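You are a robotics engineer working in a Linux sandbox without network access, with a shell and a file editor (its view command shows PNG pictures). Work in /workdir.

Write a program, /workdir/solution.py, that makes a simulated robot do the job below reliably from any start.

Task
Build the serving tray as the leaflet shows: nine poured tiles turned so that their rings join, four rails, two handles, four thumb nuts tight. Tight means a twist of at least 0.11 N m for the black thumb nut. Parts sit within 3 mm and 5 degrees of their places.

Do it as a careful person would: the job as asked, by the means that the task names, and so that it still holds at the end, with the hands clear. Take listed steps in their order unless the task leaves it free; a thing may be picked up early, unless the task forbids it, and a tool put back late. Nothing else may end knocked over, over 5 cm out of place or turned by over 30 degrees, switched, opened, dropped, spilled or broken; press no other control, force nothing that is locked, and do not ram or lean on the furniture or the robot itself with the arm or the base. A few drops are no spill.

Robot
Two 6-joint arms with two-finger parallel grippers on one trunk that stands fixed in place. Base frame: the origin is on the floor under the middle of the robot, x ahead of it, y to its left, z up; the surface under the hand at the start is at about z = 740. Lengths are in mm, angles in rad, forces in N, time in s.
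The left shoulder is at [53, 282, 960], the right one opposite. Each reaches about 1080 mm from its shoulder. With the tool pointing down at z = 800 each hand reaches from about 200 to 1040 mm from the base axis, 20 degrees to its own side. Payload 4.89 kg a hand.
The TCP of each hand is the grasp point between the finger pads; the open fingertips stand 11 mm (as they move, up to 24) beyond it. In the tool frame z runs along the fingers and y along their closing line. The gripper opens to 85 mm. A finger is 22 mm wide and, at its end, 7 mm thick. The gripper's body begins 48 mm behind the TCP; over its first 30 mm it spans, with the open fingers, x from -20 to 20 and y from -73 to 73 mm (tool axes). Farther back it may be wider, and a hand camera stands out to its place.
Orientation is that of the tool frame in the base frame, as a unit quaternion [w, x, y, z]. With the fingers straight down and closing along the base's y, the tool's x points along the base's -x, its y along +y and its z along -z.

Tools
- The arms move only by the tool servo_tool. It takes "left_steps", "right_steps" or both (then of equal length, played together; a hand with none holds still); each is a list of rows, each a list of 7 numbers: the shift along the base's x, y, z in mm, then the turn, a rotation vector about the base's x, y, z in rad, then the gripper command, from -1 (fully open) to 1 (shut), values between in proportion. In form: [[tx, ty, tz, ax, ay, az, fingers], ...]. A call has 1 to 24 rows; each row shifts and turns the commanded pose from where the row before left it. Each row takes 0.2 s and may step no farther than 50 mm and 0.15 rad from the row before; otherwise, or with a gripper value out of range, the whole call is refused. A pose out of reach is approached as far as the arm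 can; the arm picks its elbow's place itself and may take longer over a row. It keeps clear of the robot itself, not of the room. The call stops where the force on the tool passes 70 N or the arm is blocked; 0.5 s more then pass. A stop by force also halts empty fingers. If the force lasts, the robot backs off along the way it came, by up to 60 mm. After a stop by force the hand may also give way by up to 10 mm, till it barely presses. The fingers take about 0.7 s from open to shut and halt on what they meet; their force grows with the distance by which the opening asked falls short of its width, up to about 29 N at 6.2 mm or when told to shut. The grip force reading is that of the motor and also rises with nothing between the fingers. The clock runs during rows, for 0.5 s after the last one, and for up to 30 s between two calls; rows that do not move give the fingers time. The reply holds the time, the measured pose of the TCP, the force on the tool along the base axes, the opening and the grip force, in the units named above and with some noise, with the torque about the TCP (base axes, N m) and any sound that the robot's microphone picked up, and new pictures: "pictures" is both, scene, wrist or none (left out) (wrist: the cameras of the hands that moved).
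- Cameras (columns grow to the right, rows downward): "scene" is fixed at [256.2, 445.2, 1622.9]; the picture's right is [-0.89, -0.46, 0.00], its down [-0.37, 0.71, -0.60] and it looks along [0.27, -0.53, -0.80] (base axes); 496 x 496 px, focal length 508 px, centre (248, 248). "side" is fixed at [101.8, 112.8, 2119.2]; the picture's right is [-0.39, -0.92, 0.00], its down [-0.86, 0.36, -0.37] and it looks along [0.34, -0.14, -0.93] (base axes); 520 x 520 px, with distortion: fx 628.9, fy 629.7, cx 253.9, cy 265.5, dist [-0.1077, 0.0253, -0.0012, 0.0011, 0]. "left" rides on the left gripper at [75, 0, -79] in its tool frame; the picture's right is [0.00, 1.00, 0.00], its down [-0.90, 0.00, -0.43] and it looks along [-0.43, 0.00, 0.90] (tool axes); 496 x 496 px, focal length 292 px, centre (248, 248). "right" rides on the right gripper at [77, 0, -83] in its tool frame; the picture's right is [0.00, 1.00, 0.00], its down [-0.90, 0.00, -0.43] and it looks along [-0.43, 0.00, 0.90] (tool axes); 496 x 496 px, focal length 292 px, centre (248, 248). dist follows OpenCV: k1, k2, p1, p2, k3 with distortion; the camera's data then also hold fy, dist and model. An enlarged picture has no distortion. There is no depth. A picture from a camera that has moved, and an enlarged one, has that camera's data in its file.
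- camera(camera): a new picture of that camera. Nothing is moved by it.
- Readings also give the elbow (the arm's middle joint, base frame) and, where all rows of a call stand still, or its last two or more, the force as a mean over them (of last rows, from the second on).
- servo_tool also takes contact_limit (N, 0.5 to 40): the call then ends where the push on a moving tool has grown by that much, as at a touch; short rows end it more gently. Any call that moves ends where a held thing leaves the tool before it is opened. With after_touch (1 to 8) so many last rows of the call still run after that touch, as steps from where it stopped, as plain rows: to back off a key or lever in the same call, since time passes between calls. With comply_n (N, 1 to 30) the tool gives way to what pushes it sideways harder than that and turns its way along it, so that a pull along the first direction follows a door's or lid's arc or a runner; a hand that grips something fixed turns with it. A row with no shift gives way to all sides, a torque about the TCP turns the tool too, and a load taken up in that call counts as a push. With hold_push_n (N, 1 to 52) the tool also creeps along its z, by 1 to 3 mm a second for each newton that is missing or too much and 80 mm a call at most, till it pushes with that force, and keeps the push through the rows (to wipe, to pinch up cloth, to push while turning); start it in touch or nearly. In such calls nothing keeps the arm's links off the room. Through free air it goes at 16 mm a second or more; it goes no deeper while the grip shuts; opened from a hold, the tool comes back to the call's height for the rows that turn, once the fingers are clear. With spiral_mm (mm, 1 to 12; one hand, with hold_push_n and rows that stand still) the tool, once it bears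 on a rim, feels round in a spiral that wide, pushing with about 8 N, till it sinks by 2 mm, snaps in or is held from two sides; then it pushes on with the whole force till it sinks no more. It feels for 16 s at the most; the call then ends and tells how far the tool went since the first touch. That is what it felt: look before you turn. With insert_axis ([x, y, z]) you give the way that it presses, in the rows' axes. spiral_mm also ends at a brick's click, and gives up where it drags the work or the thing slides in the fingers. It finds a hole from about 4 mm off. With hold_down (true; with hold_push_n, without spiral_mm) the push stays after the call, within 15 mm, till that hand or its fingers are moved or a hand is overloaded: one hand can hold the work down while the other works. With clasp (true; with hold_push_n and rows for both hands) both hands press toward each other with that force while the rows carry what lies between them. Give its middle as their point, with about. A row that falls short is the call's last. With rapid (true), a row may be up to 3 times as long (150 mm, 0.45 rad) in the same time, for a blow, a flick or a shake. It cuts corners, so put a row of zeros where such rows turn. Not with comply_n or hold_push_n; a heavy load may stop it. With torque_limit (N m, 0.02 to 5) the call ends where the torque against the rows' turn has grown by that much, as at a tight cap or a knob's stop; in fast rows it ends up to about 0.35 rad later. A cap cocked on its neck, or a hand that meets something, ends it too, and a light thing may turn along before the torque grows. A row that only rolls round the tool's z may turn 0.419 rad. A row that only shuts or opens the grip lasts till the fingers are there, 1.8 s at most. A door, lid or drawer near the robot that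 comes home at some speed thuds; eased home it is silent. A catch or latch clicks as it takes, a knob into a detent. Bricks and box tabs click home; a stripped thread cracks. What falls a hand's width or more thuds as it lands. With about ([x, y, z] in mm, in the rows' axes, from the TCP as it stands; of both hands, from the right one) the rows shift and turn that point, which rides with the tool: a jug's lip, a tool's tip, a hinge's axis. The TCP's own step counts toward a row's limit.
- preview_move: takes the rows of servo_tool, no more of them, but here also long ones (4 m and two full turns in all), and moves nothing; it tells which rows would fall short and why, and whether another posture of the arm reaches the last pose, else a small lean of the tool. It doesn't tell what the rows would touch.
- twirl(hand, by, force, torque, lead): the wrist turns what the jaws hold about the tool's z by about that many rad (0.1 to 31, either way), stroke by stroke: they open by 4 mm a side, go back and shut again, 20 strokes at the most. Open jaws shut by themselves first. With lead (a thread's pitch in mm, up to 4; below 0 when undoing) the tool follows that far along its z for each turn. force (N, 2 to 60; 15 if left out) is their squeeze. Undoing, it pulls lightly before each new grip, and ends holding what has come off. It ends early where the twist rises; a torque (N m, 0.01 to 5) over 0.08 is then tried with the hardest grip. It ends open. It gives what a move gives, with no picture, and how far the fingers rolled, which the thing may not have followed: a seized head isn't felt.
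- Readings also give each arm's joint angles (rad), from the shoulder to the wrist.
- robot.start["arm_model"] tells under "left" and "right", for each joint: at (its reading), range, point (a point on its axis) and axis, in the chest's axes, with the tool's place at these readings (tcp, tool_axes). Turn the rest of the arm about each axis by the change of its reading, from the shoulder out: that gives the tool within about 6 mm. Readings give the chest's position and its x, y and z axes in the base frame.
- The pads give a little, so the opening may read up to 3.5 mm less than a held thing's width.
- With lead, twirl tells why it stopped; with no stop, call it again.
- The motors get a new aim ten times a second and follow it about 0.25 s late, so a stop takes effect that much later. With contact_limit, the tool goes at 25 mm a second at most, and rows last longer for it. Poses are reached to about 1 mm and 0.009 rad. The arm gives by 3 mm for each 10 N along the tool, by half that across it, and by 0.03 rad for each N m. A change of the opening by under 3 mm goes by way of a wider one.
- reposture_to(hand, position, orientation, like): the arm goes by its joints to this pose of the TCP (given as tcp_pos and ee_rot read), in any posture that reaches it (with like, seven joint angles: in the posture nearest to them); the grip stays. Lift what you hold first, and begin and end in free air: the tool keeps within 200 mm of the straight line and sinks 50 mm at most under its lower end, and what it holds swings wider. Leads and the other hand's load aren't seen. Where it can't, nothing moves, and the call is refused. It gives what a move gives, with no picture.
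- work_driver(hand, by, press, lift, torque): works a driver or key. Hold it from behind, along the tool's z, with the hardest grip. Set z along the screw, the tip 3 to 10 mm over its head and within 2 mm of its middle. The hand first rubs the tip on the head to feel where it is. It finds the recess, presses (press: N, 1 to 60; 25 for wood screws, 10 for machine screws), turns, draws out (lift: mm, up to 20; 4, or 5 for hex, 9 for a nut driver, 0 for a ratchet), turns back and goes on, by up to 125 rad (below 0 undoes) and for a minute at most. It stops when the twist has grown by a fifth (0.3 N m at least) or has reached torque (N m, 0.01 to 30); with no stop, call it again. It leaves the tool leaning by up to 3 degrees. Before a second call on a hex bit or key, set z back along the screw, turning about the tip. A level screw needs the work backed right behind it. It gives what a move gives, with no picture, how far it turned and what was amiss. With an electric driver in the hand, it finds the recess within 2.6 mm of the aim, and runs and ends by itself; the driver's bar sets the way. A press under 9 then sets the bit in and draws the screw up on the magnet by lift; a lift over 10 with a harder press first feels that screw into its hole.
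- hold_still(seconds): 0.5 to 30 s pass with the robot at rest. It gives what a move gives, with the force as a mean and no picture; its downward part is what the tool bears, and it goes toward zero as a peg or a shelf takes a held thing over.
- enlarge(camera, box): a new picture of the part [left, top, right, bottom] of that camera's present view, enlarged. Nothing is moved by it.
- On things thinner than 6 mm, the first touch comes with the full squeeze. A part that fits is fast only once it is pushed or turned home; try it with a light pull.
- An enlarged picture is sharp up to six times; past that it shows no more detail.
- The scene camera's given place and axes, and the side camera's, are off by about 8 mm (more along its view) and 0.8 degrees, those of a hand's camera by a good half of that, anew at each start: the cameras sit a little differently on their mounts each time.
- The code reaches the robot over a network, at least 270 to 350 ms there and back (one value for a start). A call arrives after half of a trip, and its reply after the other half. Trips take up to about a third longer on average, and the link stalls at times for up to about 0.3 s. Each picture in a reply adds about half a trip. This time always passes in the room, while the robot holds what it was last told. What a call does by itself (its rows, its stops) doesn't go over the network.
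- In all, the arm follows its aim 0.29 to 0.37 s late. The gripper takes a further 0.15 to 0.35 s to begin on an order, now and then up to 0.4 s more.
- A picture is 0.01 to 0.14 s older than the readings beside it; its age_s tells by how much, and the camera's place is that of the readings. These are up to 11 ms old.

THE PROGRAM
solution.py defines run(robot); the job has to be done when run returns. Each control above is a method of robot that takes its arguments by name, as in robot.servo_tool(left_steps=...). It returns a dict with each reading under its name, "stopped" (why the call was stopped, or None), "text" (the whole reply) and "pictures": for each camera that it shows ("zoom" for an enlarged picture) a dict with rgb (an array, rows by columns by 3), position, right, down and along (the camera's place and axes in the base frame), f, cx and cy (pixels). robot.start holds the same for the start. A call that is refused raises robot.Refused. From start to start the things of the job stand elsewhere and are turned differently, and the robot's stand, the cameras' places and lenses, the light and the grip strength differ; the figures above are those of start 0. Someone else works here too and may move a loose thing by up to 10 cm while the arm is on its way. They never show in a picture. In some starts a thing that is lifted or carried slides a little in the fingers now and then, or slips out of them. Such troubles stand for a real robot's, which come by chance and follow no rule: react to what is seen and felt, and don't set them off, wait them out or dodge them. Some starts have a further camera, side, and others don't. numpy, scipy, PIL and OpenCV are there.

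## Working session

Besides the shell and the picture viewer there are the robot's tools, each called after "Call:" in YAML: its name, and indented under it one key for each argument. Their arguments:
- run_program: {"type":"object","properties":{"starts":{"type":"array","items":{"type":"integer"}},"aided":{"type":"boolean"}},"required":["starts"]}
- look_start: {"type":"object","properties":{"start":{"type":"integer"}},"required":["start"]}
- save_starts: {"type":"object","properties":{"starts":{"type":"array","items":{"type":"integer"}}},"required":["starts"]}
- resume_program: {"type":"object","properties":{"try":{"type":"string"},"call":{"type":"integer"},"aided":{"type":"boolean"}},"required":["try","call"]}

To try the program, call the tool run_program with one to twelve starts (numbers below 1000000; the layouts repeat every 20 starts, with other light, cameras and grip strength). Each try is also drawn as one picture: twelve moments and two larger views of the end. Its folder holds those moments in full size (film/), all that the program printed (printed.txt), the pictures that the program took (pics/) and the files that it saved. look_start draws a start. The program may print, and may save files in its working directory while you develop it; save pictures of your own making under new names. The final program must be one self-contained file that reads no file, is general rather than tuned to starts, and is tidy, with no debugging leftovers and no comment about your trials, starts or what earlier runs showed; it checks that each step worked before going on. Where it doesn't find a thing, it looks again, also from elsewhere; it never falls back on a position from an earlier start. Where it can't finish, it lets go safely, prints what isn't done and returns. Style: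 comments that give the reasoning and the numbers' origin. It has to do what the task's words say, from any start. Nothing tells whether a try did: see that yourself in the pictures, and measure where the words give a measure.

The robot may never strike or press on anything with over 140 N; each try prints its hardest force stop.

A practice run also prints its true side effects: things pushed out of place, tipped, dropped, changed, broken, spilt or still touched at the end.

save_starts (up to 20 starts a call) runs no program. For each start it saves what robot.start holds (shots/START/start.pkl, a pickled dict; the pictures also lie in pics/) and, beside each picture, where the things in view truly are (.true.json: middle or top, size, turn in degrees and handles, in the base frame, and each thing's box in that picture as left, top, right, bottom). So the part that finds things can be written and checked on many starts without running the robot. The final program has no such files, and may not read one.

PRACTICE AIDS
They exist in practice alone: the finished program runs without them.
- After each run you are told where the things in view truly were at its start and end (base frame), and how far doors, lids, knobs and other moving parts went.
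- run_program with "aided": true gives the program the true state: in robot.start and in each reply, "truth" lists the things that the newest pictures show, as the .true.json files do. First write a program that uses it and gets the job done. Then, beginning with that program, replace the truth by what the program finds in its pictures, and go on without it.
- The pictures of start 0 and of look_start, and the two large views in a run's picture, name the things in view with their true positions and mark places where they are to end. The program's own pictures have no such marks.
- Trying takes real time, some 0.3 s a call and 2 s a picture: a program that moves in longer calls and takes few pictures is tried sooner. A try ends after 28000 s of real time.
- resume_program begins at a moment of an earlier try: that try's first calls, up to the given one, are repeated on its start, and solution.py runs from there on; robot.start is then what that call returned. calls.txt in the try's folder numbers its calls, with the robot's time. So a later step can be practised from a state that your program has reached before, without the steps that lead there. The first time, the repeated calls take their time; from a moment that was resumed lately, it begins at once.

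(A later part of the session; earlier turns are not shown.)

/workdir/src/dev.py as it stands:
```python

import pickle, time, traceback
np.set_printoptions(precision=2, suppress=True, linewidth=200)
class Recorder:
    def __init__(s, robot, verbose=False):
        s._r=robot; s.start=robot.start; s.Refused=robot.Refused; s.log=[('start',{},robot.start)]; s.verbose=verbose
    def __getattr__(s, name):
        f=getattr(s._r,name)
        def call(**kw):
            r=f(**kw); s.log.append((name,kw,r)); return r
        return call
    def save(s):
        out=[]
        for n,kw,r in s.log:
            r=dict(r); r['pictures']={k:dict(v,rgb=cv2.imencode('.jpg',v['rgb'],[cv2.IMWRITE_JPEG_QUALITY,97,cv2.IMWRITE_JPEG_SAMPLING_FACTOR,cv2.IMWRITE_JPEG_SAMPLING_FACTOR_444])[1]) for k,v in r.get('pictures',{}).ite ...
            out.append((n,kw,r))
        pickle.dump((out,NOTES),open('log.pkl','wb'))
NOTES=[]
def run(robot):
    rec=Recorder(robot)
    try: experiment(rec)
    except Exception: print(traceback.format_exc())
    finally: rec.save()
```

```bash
        to_board = np.maximum.reduce([height * np.sin(self.LEAN) - depth * np.cos(self.LEAN),
                                      height - self.BOARD_TOP, self.beside_boards(points[:, 1])])
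        return min(to_board.min(), self.WALL - depth.max())

    def gap_to_clutter(self, points):
        beside = map_coordinates(self.clutter, self.cell(points), order=1, mode="nearest")
        return np.maximum(beside, points[:, 2] - self.z - self.CLUTTER).min()

    def holds(self, point):
        """Whether a part could lie there, so that it is not a printed one or a thing on the next table."""
        x, y = point[:2]
        on_board = x > self.foot and self.beside_boards(y) < 0
        return self.front < x < self.foot + self.WALL and y < self.left and not on_board
E
cat > src/d_job.py <<'E'


# ---------------------------------------------------------------- the job

QUARTER = np.pi / 2
AROUND = [pose(yaw=i * QUARTER) for i in range(4)]

# The leaflet's steps 2 to 8: each part and its place, seen from the middle of the base's upper face.
STEPS = ([(MIDDLE, pose())]
         + [(EDGE, R @ pose([PITCH, 0, 0])) for R in AROUND]
         + [(CORNER, R @ pose([PITCH, PITCH, 0])) for R in AROUND]
         + [(LOW_RAIL, pose([s * STUD, 0, 0], QUARTER)) for s in (1, -1)]
         + [(HIGH_RAIL, pose([0, s * STUD, 0])) for s in (-1, 1)]
         + [(HANDLE, pose([0, s * STUD, 18])) for s in (-1, 1)]
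         + [(NUT, R @ pose([STUD, STUD, 22])) for R in AROUND])

ON_TABLE = np.array([3, 3, 0.01, 1e-4, 1e-4, 0.05])


def say(*words):
    print(*words)


def held_width(kind):
    return 10 if kind is HANDLE else 2 * kind.half[1]


def grasp_of(kind, angle):
    """The tool's pose in the part's axes, with the fingertips at their height once they have shut."""
    return pose([0, 0, kind.tips + tip_length(held_width(kind))], angle, DOWN)


def box_gap(points, T, half, height):
    """Distance of each point from a box that stands on T."""
    local = apply(inverse(T), points)
    beside = np.linalg.norm(np.maximum(np.abs(local[:, :2]) - half, 0), axis=1)
    return np.maximum(beside, local[:, 2] - height)


class Job:
    def __init__(self, robot):
        self.robot = robot
        self.left, self.right = Arm(robot, "left"), Arm(robot, "right")
        self.arms = (self.right, self.left)
        self.base = self.table = self.active = None
        self.loose, self.done = [], []

    # ---- moving about

    def park(self, arm):
        arm.set_opening(85)
        self.travel(arm, pose([420, arm.side * 470, 960], axes=DOWN))

    def use(self, arm):
        """Only one arm is over the work at a time."""
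        if self.active not in (None, arm):
            self.park(self.active)
        self.active = arm

    def gap_to_tall(self, T, opening=85):
        return self.table.gap_to_tall(apply(T, hand_points(opening)))

    def travel(self, arm, goal, level=None):
        """Goes up to the level, across and down, round the front of the leaflets if they are in the way."""
        if level is None:
            level = (740 if self.table is None else self.table.z) + 120
        ends = [at_height(T, max(T[2, 3], level)) for T in (arm.aim, goal)]
        path = ends
        if self.table is not None and self.table.foot is not None:
            opening = max(arm.width, 42.5 * (1 - arm.fingers))
            needed = min(15, *(self.gap_to_tall(T, opening) - 1 for T in ends))
            if any(self.gap_to_tall(self.between(*ends, t), opening) < needed for t in np.linspace(0, 1, 25)):
                front = [pose([min(0, self.table.foot - 120 - T[0, 3]), 0, 0]) @ T for T in ends]
                path = [ends[0], *front, ends[1]]
        arm.go(*path, goal)

    @staticmethod
    def between(a, b, t):
        spin = yaw_of(b) - yaw_of(a)
        lean = rotvec(turn(-UP * spin) @ b[:3, :3] @ a[:3, :3].T)
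        return pose(a[:3, 3] + t * (b[:3, 3] - a[:3, 3]), t * spin, turn(t * lean) @ a[:3, :3])

    # ---- getting to know the place

    def find_base(self, arm):
        for x, y in ((620, 0), (520, -100), (680, 100)):
            centre = np.array([x, y, 740 + BOARD])
            self.travel(arm, arm.facing(centre, 380, pitch=0.1))
            score, base = find_grid(arm.look_around(), centre, 330)
            if score > 0.45:
                return base
        raise Trouble("the base is not to be found")

    def calibrate(self, arm):
        """Finds how the camera really sits on the hand, from six views of the base's grid."""
        self.use(arm)
        for _ in range(3):
            base, views = self.find_base(arm) if self.base is None else self.base, []
            for yaw, pitch, roll, distance, column in ((0, 0, 0, 260, -0.42), (-60, 25, 0, 230, 0), (0, 5, 20, 240, 0),
                                                       (0, 0, 0, 260, 0.42), (60, -15, 0, 250, 0), (30, 25, -15, 220, 0)):
                angles = np.radians([yaw * arm.side, pitch, roll * arm.side])
                self.travel(arm, arm.facing(base[:3, 3], distance, *angles, column=column * arm.side), 0)
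                views.append(arm.look(corners(base, 88, 88)))
                if len(views) == 1:
                    base = fit_ribs(views, base, (18, 8, 4), height=True)[0]
            base, mount, good = fit_ribs(views, base, (16, 8, 4, 4), height=True, mount=arm.mount)
            if good >= 15:
                self.base, arm.mount = base, mount
                say("calibrated", arm.name, base[:3, 3], np.degrees(yaw_of(base)), mount, good)
                return
            self.base = None
        raise Trouble(f"the {arm.name} camera could not be calibrated")

    def survey(self, arm, shift=0.0):
        """Maps this arm's half of the table from 390 mm above it, front to back."""
        self.use(arm)
        arm.set_opening(85)
        y = self.base[1, 3] + (230 if arm.side > 0 else -290) + shift * arm.side
        found, table_tone = [], None
        for x in (340 + shift, 515 + shift, 690, None):
            if x is None:
                if not self.table.find_foot():
                    break
                x = self.table.foot - 25
            self.travel(arm, arm.over(np.array([x, y, self.table.z]), 390))
            view = arm.look_around()
            if table_tone is None:
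                front = plane_points(pose([self.base[0, 3] - 150, self.base[1, 3], self.table.z]), 100, 200, 4)
                table_tone = np.nanmedian(view.sample(front, view.tones), axis=(0, 1))
            self.table.add(view, table_tone)
            found += find_parts(view, np.array([x + 80, y, self.table.z]), 330)
        return found

    def take_stock(self, found):
        self.loose = [p for p in without_doubles(found) if p.score > 0.7
                      and box_gap(p.T[None, :3, 3], self.base, 101, 99)[0] > 0]
        self.table.finish([(self.base, (101, 101))] + [(p.T, p.kind.half) for p in self.loose])
        self.loose = [p for p in self.loose if self.table.holds(p.T[:3, 3])]
        say("stock", {k.name: [round(float(p.score), 2) for p in self.loose if p.kind is k] for k in KINDS},
            self.table.foot, self.table.left, self.table.front)

    def prepare(self):
        self.park(self.right)
        found = []
        for arm in (self.left, self.right):
            self.calibrate(arm)
            self.table = self.table or Table(self.base[2, 3] - BOARD)
            found += self.survey(arm)
        self.take_stock(found)

    # ---- the base

    def filled(self):
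        return [tuple(np.round(slot[:2, 3] / PITCH).astype(int)) for kind, slot in self.done if kind.cell]

    def tile_rims(self):
        rims = [(apply(slot, kind.rim()[0]), kind.rim()[1] @ slot[:3, :3].T) for kind, slot in self.done if kind.cell]
        return [np.concatenate(both) for both in zip(*rims)]

    def look_at_base(self, arm):
        self.travel(arm, self.viewpoint(arm, self.base[:3, 3], 230))
        view = arm.look(corners(self.base, 105, 105, 10))
        if len(self.filled()) < 9:
            base, _, good = fit_ribs([view], self.base, (5, 4), self.filled())
        else:
            base, good = fit_rim([view], self.base, self.tile_rims(), ON_TABLE, (1.4, 1.0, 0.6))
            good = good.mean()
        say("  base moved", (inverse(self.base) @ base)[:3, 3], np.degrees(yaw_of(base) - yaw_of(self.base)).round(2), good)
        self.base = base
        return view

    def viewpoint(self, arm, point, distance):
        for pitch in (0.15, 0, -0.15, -0.3, -0.45):
            T = arm.facing(point, distance, pitch=pitch)
            if arm.reaches(T) and self.gap_to_tall(T) > 15:
                return T
        raise Trouble(f"the {arm.name} camera cannot get a view of {point.round()}")

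    # ---- planning

    def obstacles(self, but=None):
        """Boxes (pose, half sizes, height) for the loose parts and for the tray as far as it is built."""
        boxes = [(self.base, (101, 101), 0)] + [(self.base @ R @ pose([STUD, STUD, 0]), (3, 3), STUD_TIP) for R in AROUND]
        for kind, T in [(p.kind, p.T) for p in self.loose if p is not but] + [(k, self.base @ s) for k, s in self.done]:
            boxes.append((T, kind.half, kind.height))
            if kind is HANDLE:
                boxes.append((T, (50, 5), 38))
        return boxes

    def room(self, T, opening, but=None):
        """Room (mm) around the hand at that pose. The tall things are given 6 mm more."""
        points = apply(T, hand_points(opening))
        return min(self.table.gap_to_tall(points) - 6, self.table.gap_to_clutter(points),
                   *(box_gap(points, *box).min() for box in self.obstacles(but)))

    def grasps(self, arm, part):
        """The feasible ways to take the part: (cost, angle of the tool against the part)."""
        kind = part.kind
        count = 12 if kind is NUT else 2 if kind.long else 4
        for angle in np.arange(count) * 2 * np.pi / count:
            T = part.T @ grasp_of(kind, angle)
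            if arm.reaches(T) and arm.reaches(raised(T, 70)):
                room = self.room(T, kind.opening, part)
                if room > 1.0:
                    yield 30 / min(room, 15) + abs(yaw_of(T)), angle

    def ways_in(self, arm, kind, slot, angle):
        """The part's poses in its place that the arm can bring about with that grasp: (cost, slot)."""
        if kind is EDGE and abs(wrap(angle, np.pi)) > 0.1:
            return
        count = 12 if kind is NUT else kind.turns
        for spin in np.arange(count) * 2 * np.pi / count:
            T = self.base @ slot @ pose(yaw=spin) @ grasp_of(kind, angle)
            if arm.reaches(T) and arm.reaches(raised(T, 50)) and self.gap_to_tall(T, kind.opening) > 8:
                yield abs(yaw_of(T)), slot @ pose(yaw=spin)

    def plan(self, kind, slots):
        """The best (arm, part, grasp angle, slot, slot as turned) for any loose part of that kind and free slot."""
        plans = []
        for arm in self.arms:
            for part in (p for p in self.loose if p.kind is kind):
                for cost, angle in self.grasps(arm, part):
                    for slot in slots:
                        for more, turned in self.ways_in(arm, kind, slot, angle):
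                            way = np.linalg.norm((self.base @ slot - part.T)[:2, 3]) / 300
                            plans.append((cost + more + way + (arm is not self.active), arm, part, angle, slot, turned))
        return min(plans, key=lambda p: p[0])[1:] if plans else None

    # ---- taking and placing

    def pick(self, arm, part, angle):
        """Takes the part and lifts it. Returns its pose in the tool's axes."""
        kind, grasp = part.kind, grasp_of(part.kind, angle)
        arm.set_opening(kind.opening)
        hover = 16 + (38 if kind is HANDLE else kind.height) - kind.tips
        self.travel(arm, raised(part.T @ grasp, hover))
        view = arm.look(corners(part.T, *(kind.half + 8), kind.height))
        T, good = fit_rim([view], part.T, kind.rim(), ON_TABLE, (4, 2, 1))
        say("  found", kind.name, (inverse(part.T) @ T)[:3, 3], good.mean().round(2), np.round(likeness(view, kind, T), 2))
        note("hover", arm, kind, part.T, T)
        part.T = T
        arm.go(raised(T @ grasp, hover - 8), rest=0)
        if not arm.move(T @ grasp, step=5, contact_limit=5):
            raise Trouble("the fingers met something on the way down")
        say("  at grasp", (inverse(T @ grasp) @ arm.T)[:3, 3])
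        arm.grip(0)
        say("  width", arm.width, arm.force, arm.moment)
        self.loose.remove(part)
        held = inverse(arm.T) @ T
        held[1, 3] = 0
        held[:3, :3] = inverse(grasp)[:3, :3] if kind is not NUT else held[:3, :3]
        self.in_hand(arm, kind, held)
        return held

    def in_hand(self, arm, kind, held):
        T = arm.T @ held
        points = corners(T, *(kind.half + 6), kind.height)
        view = arm.look(points)
        pivot = arm.T @ pose([0, 0, tip_length(held_width(kind)) - 3])
        fit, good = fit_rim([view], T, kind.rim(), np.array([3, 0.5, 2, 0.01, 0.05, 0.01]), (3, 1.5, 0.8), pivot)
        d = inverse(pivot) @ fit @ inverse(T) @ pivot
        say("  in hand", d[:3, 3], np.degrees(rotvec(d[:3, :3])), good.mean().round(2), arm.width)
        note("held", arm, kind, T, fit)
        return inverse(arm.T) @ fit

    def carry(self, arm, kind, held, goal):
        """Carries the part to that pose, 12 mm above whatever it passes over."""
        below = -apply(at_height(arm.T, 0) @ held, [0, 0, 0])[2]
        top = self.table.z + BOARD + STUD_TIP + (30 if any(k is HANDLE for k, _ in self.done) else 0)
        self.travel(arm, goal @ inverse(held), top + 20 + below)

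    def place(self, arm, kind, held, slot):
        target = self.base @ slot
        entry = 4.5 if kind.cell else STUD_TIP + 1.5 - slot[2, 3]
        entry += 7.0 if kind is CORNER else 0
        self.carry(arm, kind, held, raised(target, entry + 8))
        self.in_hand(arm, kind, held)
        keys = apply(held, [[-STUD, 0, 0], [STUD, 0, 0]] if kind.long else corners(np.eye(4), 20, 20))
        goal = target @ inverse(held)
        arm.go(raised(goal, entry), rest=2)
        off = arm.settle(raised(goal, entry), keys, 0.5)
        say("  settled", round(off, 2))
        if kind is NUT:
            return self.screw_on(arm, goal, entry)
        free = arm.move(raised(goal, -1.5), step=2, contact_limit=3)
        say("  down", free, (inverse(goal) @ arm.T)[:3, 3] * [1, 1, -1], arm.force, arm.moment)
        arm.grip(held_width(kind) + 8)

    def screw_on(self, arm, goal, entry):
        free = arm.move(raised(goal, entry - 6), step=1, contact_limit=3)
        say("  down", free, (inverse(goal) @ arm.T)[:3, 3] * [1, 1, -1], arm.force, arm.moment)
        for i in range(5):
            reply = arm.read(self.robot.twirl(hand=arm.name, by=25, force=15, torque=0.18, lead=1.0))
            say("  twirl", (inverse(goal) @ arm.T)[:3, 3] * [1, 1, -1], np.degrees(yaw_of(arm.T)), arm.width, arm.stopped, "|", reply["text"].split("chest axes")[1][55:])
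            arm.aim = arm.T
            arm.set_opening(arm.width)
            arm.look(corners(goal @ pose([0, 0, 20]), 25, 25))
            if arm.stopped or (inverse(goal) @ arm.T)[2, 3] > -0.7:
                break

    def build(self):
        todo = list(STEPS)
        while todo:
            kind = todo[0][0]
            plan = self.plan(kind, [slot for k, slot in todo if k is kind])
            if plan is None:
                raise Trouble(f"no way to bring a {kind.name} to its place")
            arm, part, angle, slot, turned = plan
            say(kind.name, arm.name, part.T[:3, 3], np.degrees(yaw_of(part.T) + angle).round(), "->", slot[:2, 3], np.degrees(yaw_of(self.base @ turned) + angle).round())
            if arm is not self.active or not self.done:
                self.use(arm)
                self.look_at_base(arm)
            if not kind.cell:
                for s in ([0] if kind is NUT else [-STUD, STUD]):
                    tip = at_height(self.base @ slot @ pose([s, 0, 0]), self.base[2, 3] + STUD_TIP)
                    self.travel(arm, arm.over(tip[:3, 3], 165))
                    arm.look(corners(tip, 12, 12))
                    note("stud", arm, kind, tip, tip)
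            held = self.pick(arm, part, angle)
            self.place(arm, kind, held, turned)
            todo = [(k, s) for k, s in todo if s is not slot]
            self.done.append((kind, slot))
            view = self.look_at_base(arm)
            T, good = fit_rim([view], self.base @ slot, kind.rim(), np.array([1.5, 1.5, 1.5, 0.03, 0.03, 0.03]), (1.4, 1, 0.6))
            d = inverse(self.base @ slot) @ T
            note("placed", arm, kind, self.base @ slot, T)
            say("  placed", d[:3, 3], np.degrees(rotvec(d[:3, :3])), good.mean().round(2), np.round(likeness(view, kind, T, 0.0), 2))
        self.park(self.active)
E
cat > src/x5.py <<'E'

REC=[None]
def note(tag,arm,kind,*data): NOTES.append((tag,arm.name,len(REC[0].log)-1,kind.name if kind else None,arm.T.copy(),arm.mount.copy(),*data))
def say(*w): print(f'[{len(REC[0].log)-1}]',*w)
def experiment(robot):
    REC[0]=robot
    job=Job(robot)
    job.prepare()
    job.build()
E
cat > my/mk.sh <<'E'
cd /workdir; cat src/[a-f]_*.py > my/sol.py; cat my/sol.py src/dev.py src/${1:-x5}.py > solution.py; python3 -c "import ast;ast.parse(open('solution.py').read())"
E
sh my/mk.sh; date
```

```text
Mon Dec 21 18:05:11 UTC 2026
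```

Call:
run_program:
  starts: [0]

```text
start 0: the program ran to its end; ended at 357 s after 170 calls; force stops 0; side effects: none; picture: runs/010_start0/film.png
truly, at the start (base frame, mm): 
truly, at the end (base frame, mm): 
 placed [0.35 0.   0.48] [-0.27  1.43 -0.07] 1.0 [0.73 0.67]
[130] corner tile right [ 609.59 -220.14  740.27] 21.0 -> [53. 53.] 2.0
[132]   found corner tile [ 1.78  2.75 -0.  ] 0.55 [0.63 0.58]
[134]   at grasp [-0.17  0.4   0.07]
[135]   width 49.9 [0.09 0.36 0.27] [-0.01  0.01  0.  ]
[136]   in hand [-0.77 -0.42  1.6 ] [-0.06 -0.01  0.04] 0.98 49.9
[138]   in hand [-1.31 -0.13  1.88] [-0.18 -0.11 -0.11] 0.95 49.9
[141]   settled 0.4
[142]   down False [0.14 0.64 4.  ] [0.7 0.6 0.5] [-0.04 -0.03  0.  ]
[145]   base moved [ 0.14 -0.02  0.  ] -0.0 12
[145]   placed [-0.64  0.28 -0.19] [-0.61  0.63  0.14] 1.0 [0.57 0.53]
[145] corner tile right [ 697.93 -205.26  740.27] 355.0 -> [-53.  53.] 362.0
[147]   found corner tile [ 3.25  2.52 -0.  ] 0.45 [0.59 0.55]
[149]   at grasp [-0.21 -1.19  0.87]
[150]   width 49.9 [ 0.01 -0.07  0.09] [ 0.04 -0.03  0.01]
[151]   in hand [-0.86 -0.35  1.97] [ 0.19 -0.04 -0.19] 0.95 49.9
[153]   in hand [-1.36 -0.28  1.65] [-0.04 -0.64 -0.09] 0.89 49.9
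[159]   settled 0.28
[160]   down False [ 0.08 -0.1   4.5 ] [0.3 0.8 1.4] [-0.02 -0.01 -0.02]
[163]   base moved [ 0.08 -0.16  0.  ] 0.04 8
[163]   placed [ 0.13  0.36 -0.79] [-0.27 -0.12  0.01] 1.0 [0.53 0.38]
[163] corner tile right [ 384.54 -266.47  740.27] 39.0 -> [-53. -53.] 2.0
[165]   found corner tile [ 2.94  1.3  -0.  ] 0.52 [0.56 0.5 ]
[167]   at grasp [-0.29  0.31 -0.63]
[168]   width 50.1 [0.29 0.17 0.01] [ 0.01  0.   -0.05]
[169]   in hand [-1.62 -0.33  1.86] [ 0.07  0.18 -0.24] 0.95 50.1
Traceback (most recent call last):
  File "solution.py", line 990, in run
    try: experiment(rec)
         ~~~~~~~~~~^^^^^
  File "solution.py", line 1001, in experiment
    job.build()
    ~~~~~~~~~^^
  File "solution.py", line 961, in build
    self.place(arm, kind, held, turned)
    ~~~~~~~~~~^^^^^^^^^^^^^^^^^^^^^^^^^
  File "solution.py", line 917, in place
    self.carry(arm, kind, held, raised(target, entry + 8))
    ~~~~~~~~~~^^^^^^^^^^^^^^^^^^^^^^^^^^^^^^^^^^^^^^^^^^^^
  File "solution.py", line 911, in carry
    self.travel(arm, goal @ inverse(held), top + 20 + below)
    ~~~~~~~~~~~^^^^^^^^^^^^^^^^^^^^^^^^^^^^^^^^^^^^^^^^^^^^^
  File "solution.py", line 716, in travel
    arm.go(*path, goal)
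    ~~~~~~^^^^^^^^^^^^^
  File "solution.py", line 218, in go
    raise Trouble(f"the {self.name} arm was stopped: {self.stopped}")
<run_path>.Trouble: the right arm was stopped: stopped in row 8 (right hand): the held thing left the tool; the commanded pose is now the measured one
```

```bash
cd /workdir && cat src/a_core.py && cat my/mk.sh
```

```text
import functools

import cv2
import numpy as np
from scipy.ndimage import gaussian_filter1d, map_coordinates
from scipy.optimize import least_squares
from scipy.spatial.transform import Rotation

DOWN = np.diag([-1.0, 1.0, -1.0])
UP = np.array([0.0, 0.0, 1.0])


class Trouble(Exception):
    """A step did not work out."""


# ---------------------------------------------------------------- poses

def turn(vector):
    return Rotation.from_rotvec(vector).as_matrix()


def rotvec(matrix):
    return Rotation.from_matrix(matrix).as_rotvec()


def pose(position=(0, 0, 0), yaw=0.0, axes=None):
    """A 4 x 4 pose: the given axes, turned by yaw about the vertical, at position."""
    T = np.eye(4)
    T[:2, :2] = [[np.cos(yaw), -np.sin(yaw)], [np.sin(yaw), np.cos(yaw)]]
    if axes is not None:
        T[:3, :3] = T[:3, :3] @ axes
    T[:3, 3] = position
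    return T


def nudged(T, x):
    """T shifted by x[:3] and turned by x[3:6], both in its own axes."""
    return T @ pose(x[:3], axes=turn(x[3:6]))


def raised(T, height):
    return pose(UP * height) @ T


def at_height(T, z):
    return raised(T, z - T[2, 3])


def apply(T, points):
    return np.asarray(points, float) @ T[:3, :3].T + T[:3, 3]


def inverse(T):
    return pose(-T[:3, :3].T @ T[:3, 3], axes=T[:3, :3].T)


def yaw_of(T):
    """Heading, read off the y axis: that is the same for a part and for a tool pointing down."""
    return np.arctan2(-T[0, 1], T[1, 1])


def tilt_of(T):
    return np.arccos(min(abs(T[2, 2]), 1.0))


def wrap(angle, period=2 * np.pi):
    return (angle + period / 2) % period - period / 2


def corners(T, half_x, half_y, z=0.0):
    return apply(T, [[sx * half_x, sy * half_y, z] for sx in (-1, 1) for sy in (-1, 1)])


def plane_points(T, half_x, half_y, step):
    """A raster on the x-y plane of T: rows run along x, columns along y."""
    x = np.arange(-round(half_x / step), round(half_x / step) + 1) * step
    y = np.arange(-round(half_y / step), round(half_y / step) + 1) * step
    return T[:3, 3] + x[:, None, None] * T[:3, 0] + y[:, None] * T[:3, 1]


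# ---------------------------------------------------------------- pictures

def tone(rgb):
    """Two colour ratios and the lightness, in logarithms: a colour cast or dim light only shifts them."""
    log = np.log(np.asarray(rgb, np.float32) + 8)
    return np.stack([log[..., 0] - log[..., 1], log[..., 2] - log[..., 1], 0.5 * log.mean(-1)], -1)


class View:
    """A picture with its camera. `mount` corrects the camera's stated pose."""

    def __init__(self, picture, mount=np.zeros(6)):
        self.rgb = np.asarray(picture["rgb"], np.float32)
        self.tones = tone(self.rgb)
        self.f, self.centre = picture["f"], np.array([picture["cx"], picture["cy"]])
        u, _, v = np.linalg.svd(np.stack([picture[k] for k in ("right", "down", "along")], 1))
        self.stated = pose(picture["position"], axes=u @ v)
        self.set_mount(mount)

    def set_mount(self, mount):
        self.T = nudged(self.stated, mount)
        self.eye = self.T[:3, 3]

    def project(self, points):
        d = (np.asarray(points, float) - self.eye) @ self.T[:3, :3]
        return self.centre + self.f * d[..., :2] / np.maximum(d[..., 2:], 1e-3)

    def on_plane(self, pixels, T, z=0.0):
        """Where the pixels' rays meet the level z of the frame T, in T's axes."""
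        d = (np.asarray(pixels, float) - self.centre) / self.f
        rays = np.concatenate([d, np.ones(d.shape[:-1] + (1,))], -1) @ self.T[:3, :3].T @ T[:3, :3]
        eye = apply(inverse(T), self.eye)
        return eye + rays * ((z - eye[2]) / rays[..., 2])[..., None]

    def sample(self, points, image=None):
        """The picture's values at the points; NaN outside it. Pixel i spans i to i + 1."""
        uv = (self.project(points) - 0.5).astype(np.float32)
        image = self.rgb if image is None else image
        out = cv2.remap(image, uv.reshape(len(uv), -1, 2), None, cv2.INTER_LINEAR, borderValue=(np.nan,) * 4)
        return out.reshape(uv.shape[:-1] + image.shape[2:])

    def hide_beyond(self, points):
        """Blanks the rows from the uppermost of these points down, to leave out the fingers."""
        row = max(int(self.project(points)[:, 1].min()) - 3, 0)
        self.rgb[row:] = self.tones[row:] = np.nan
        return self


# ---------------------------------------------------------------- arms

def tip_length(opening):
    """How far the fingertips stand beyond the TCP; measured by touching the table."""
    return np.interp(opening, [0, 20, 30, 50, 60, 70, 85], [23.9, 24.1, 23.4, 20.8, 18.9, 16.3, 10.9])


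def hand_points(opening):
    """Points on the outside of the hand, in the tool's axes: fingers, links, body, camera."""
    tip, inner = tip_length(opening), opening / 2
    boxes = [(11, inner, tip), (11, inner + 7, tip), (11, inner + 12, tip - 18), (14, inner + 24, tip - 40),
             (20, inner / 3 + 59, -48), (20, inner / 3 + 59, -78)]
    points = [[sx * x, sy * y, z] for x, y, z in boxes for sx in (-1, 0, 1) for sy in (-1, 1)]
    around = np.linspace(0, 2 * np.pi, 12, endpoint=False)
    points += [[45 * np.cos(a), 45 * np.sin(a), z] for a in around for z in (-78, -140, -200)]
    points += [[x, y, z] for x in (55, 105) for y in (-24, 24) for z in (-65, -115)]
    return np.array(points)


class Arm:
    """One arm. `T` is the tool's measured pose and `aim` the pose that it is taken to be commanded to."""

    def __init__(self, robot, name):
        self.robot, self.name = robot, name
        self.side = 1 if name == "left" else -1
        self.mount, self.fingers = np.zeros(6), -1.0
        self.read(robot.start)
        self.aim = self.T
        self.whole = robot.start["pictures"][name]
        self.stated_camera = inverse(self.T) @ View(self.whole).stated
        self.root = np.add(robot.start["chest position"], robot.start["arm_model"][name]["point"][0])

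    def read(self, reply):
        w, x, y, z = reply[self.name + "_ee_rot"]
        self.T = pose(reply[self.name + "_tcp_pos"], axes=Rotation.from_quat([x, y, z, w]).as_matrix())
        self.width = reply[self.name + "_grip_width"]
        self.force = np.array(reply.get(self.name + "_mean force", reply[self.name + "_wrist_force"]))
        self.moment = np.array(reply[self.name + "_moment"])
        self.stopped = reply["stopped"]
        return reply

    @property
    def camera(self):
        """The hand camera's pose in the tool's axes."""
        return nudged(self.stated_camera, self.mount)

    def reaches(self, T, spare=0.0):
        """Whether the pose is within the arm's reach, and within the wrist's travel with some to spare."""
        # From arm_model: the wrist lies 242 mm behind the TCP, 134 mm beside the arm's plane and 100 mm
        # beyond the end of the forearm; upper arm and forearm stretch to 817 mm; the last joint turns 3.05 rad.
        wrist = apply(T, [0, 0, -242]) - self.root
        distance = max(np.hypot(*wrist[:2]), 135.0)
        stretch = np.hypot(np.sqrt(distance ** 2 - 134 ** 2) - 100, wrist[2])
        straight = np.arctan2(wrist[1], wrist[0]) + self.side * np.arcsin(134 / distance)
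        yaw = yaw_of(T)
        return 200 < stretch < 800 and abs(yaw - straight) < 2.85 - spare and abs(yaw) < 2.95 - spare

    def rows(self, start, goal, step):
        """Rows for a straight move. The heading never passes 180 degrees, where the wrist ends."""
        spin = yaw_of(goal) - yaw_of(start)
        lean = rotvec(turn(-UP * spin) @ goal[:3, :3] @ start[:3, :3].T)
        shift = goal[:3, 3] - start[:3, 3]
        n = int(max(np.linalg.norm(shift) / step, (abs(spin) + np.linalg.norm(lean)) / 0.145)) + 1
        axes = [turn(UP * spin * i / n) @ turn(lean * i / n) for i in range(n + 1)]
        return [[*map(float, shift / n), *map(float, rotvec(b @ a.T)), self.fingers]
                for a, b in zip(axes, axes[1:])]

    def move(self, *goals, step=40.0, rest=3, **options):
        """Goes through the poses and comes to rest. Returns False if something stopped it."""
        rows = []
        for start, goal in zip((self.aim,) + goals, goals):
            rows += self.rows(start, goal, step)
        rows += [[0.0] * 6 + [self.fingers]] * rest
        for part in np.array_split(rows, (len(rows) + 23) // 24):
            self.read(self.robot.servo_tool(**{self.name + "_steps": part.tolist()}, **options))
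            if self.stopped:
                self.aim = self.T
                return False
        self.aim = goals[-1] if goals else self.aim
        if goals and np.linalg.norm(self.force) < 2:
            # The tool scatters by about 0.5 mm round its aim, so one reading corrects the aim only in part.
            off = inverse(self.aim) @ self.T
            self.aim = nudged(self.aim, 0.4 * np.r_[off[:3, 3], rotvec(off[:3, :3])])
        return True

    def go(self, *goals, **options):
        """A move through free air."""
        if not self.move(*goals, **options):
            raise Trouble(f"the {self.name} arm was stopped: {self.stopped}")

    def set_opening(self, opening):
        self.fingers = float(1 - 2 * opening / 85)

    def grip(self, opening):
        self.set_opening(opening)
        self.move(rest=4)

    def settle(self, goal, points, tolerance, tries=8):
        """Brings the points (in the tool's axes) to where the goal puts them. Returns how far off they stay."""
        for i in range(tries + 1):
            error = apply(self.T, points) - apply(goal, points)
            off = max(np.hypot(error[:, 0], error[:, 1]).max(), np.abs(error[:, 2]).max() / 2)
            if off < tolerance or i == tries:
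                return off
            # Steps under 1 mm or 0.008 rad may be ignored, so a correction goes by way of a larger one.
            twisted = np.linalg.norm(error - error.mean(0), axis=1).max() > 0.6 * tolerance
            self.go(raised(nudged(goal, [0, 0, 0, 0, 0, 0.012 * twisted]), 1.5), goal, rest=2)

    def look(self, points=None):
        """A picture from the hand camera, enlarged to just hold the points if there are any."""
        if points is None:
            return View(self.robot.camera(camera=self.name)["pictures"][self.name], self.mount)
        size = len(self.whole["rgb"])
        d = apply(inverse(self.T @ self.camera), points).reshape(-1, 3)
        uv = np.clip([self.whole["cx"], self.whole["cy"]] + self.whole["f"] * d[:, :2] / d[:, 2:], 0, size)
        half = int(np.clip(np.ptp(uv, axis=0).max() / 2 + 2, size / 12 + 1, size / 2))
        if half > 0.42 * size:
            return self.look()
        u, v = np.clip((uv.min(0) + uv.max(0)) / 2, half, size - half).astype(int).tolist()
        reply = self.robot.enlarge(camera=self.name, box=[u - half, v - half, u + half, v + half])
        return View(reply["pictures"]["zoom"], self.mount)

    def look_around(self):
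        """The whole picture, down to the fingertips."""
        return self.look().hide_beyond(corners(self.T, 12, self.width / 2, tip_length(self.width)))

    def facing(self, point, distance, yaw=0.0, pitch=0.0, roll=0.0, row=-0.25, column=0.0):
        """The tool pose that shows the point from that distance, above the fingers in the picture."""
        T = pose(yaw=yaw, axes=turn([0, pitch, 0]) @ turn([roll, 0, 0]) @ DOWN)
        ray = np.array([column, row, 1]) / np.linalg.norm([column, row, 1])
        T[:3, 3] = point - apply(T @ self.camera, ray * distance)
        return T

    def over(self, point, height, yaw=0.0):
        """The pose with the tool pointing down and the camera straight above the point."""
        T = pose(yaw=yaw, axes=DOWN)
        T[:3, 3] = point + UP * height - apply(T, self.camera[:3, 3])
        return T
cd /workdir; cat src/[a-f]_*.py > my/sol.py; cat my/sol.py src/dev.py src/${1:-x5}.py > solution.py; python3 -c "import ast;ast.parse(open('solution.py').read())"
```

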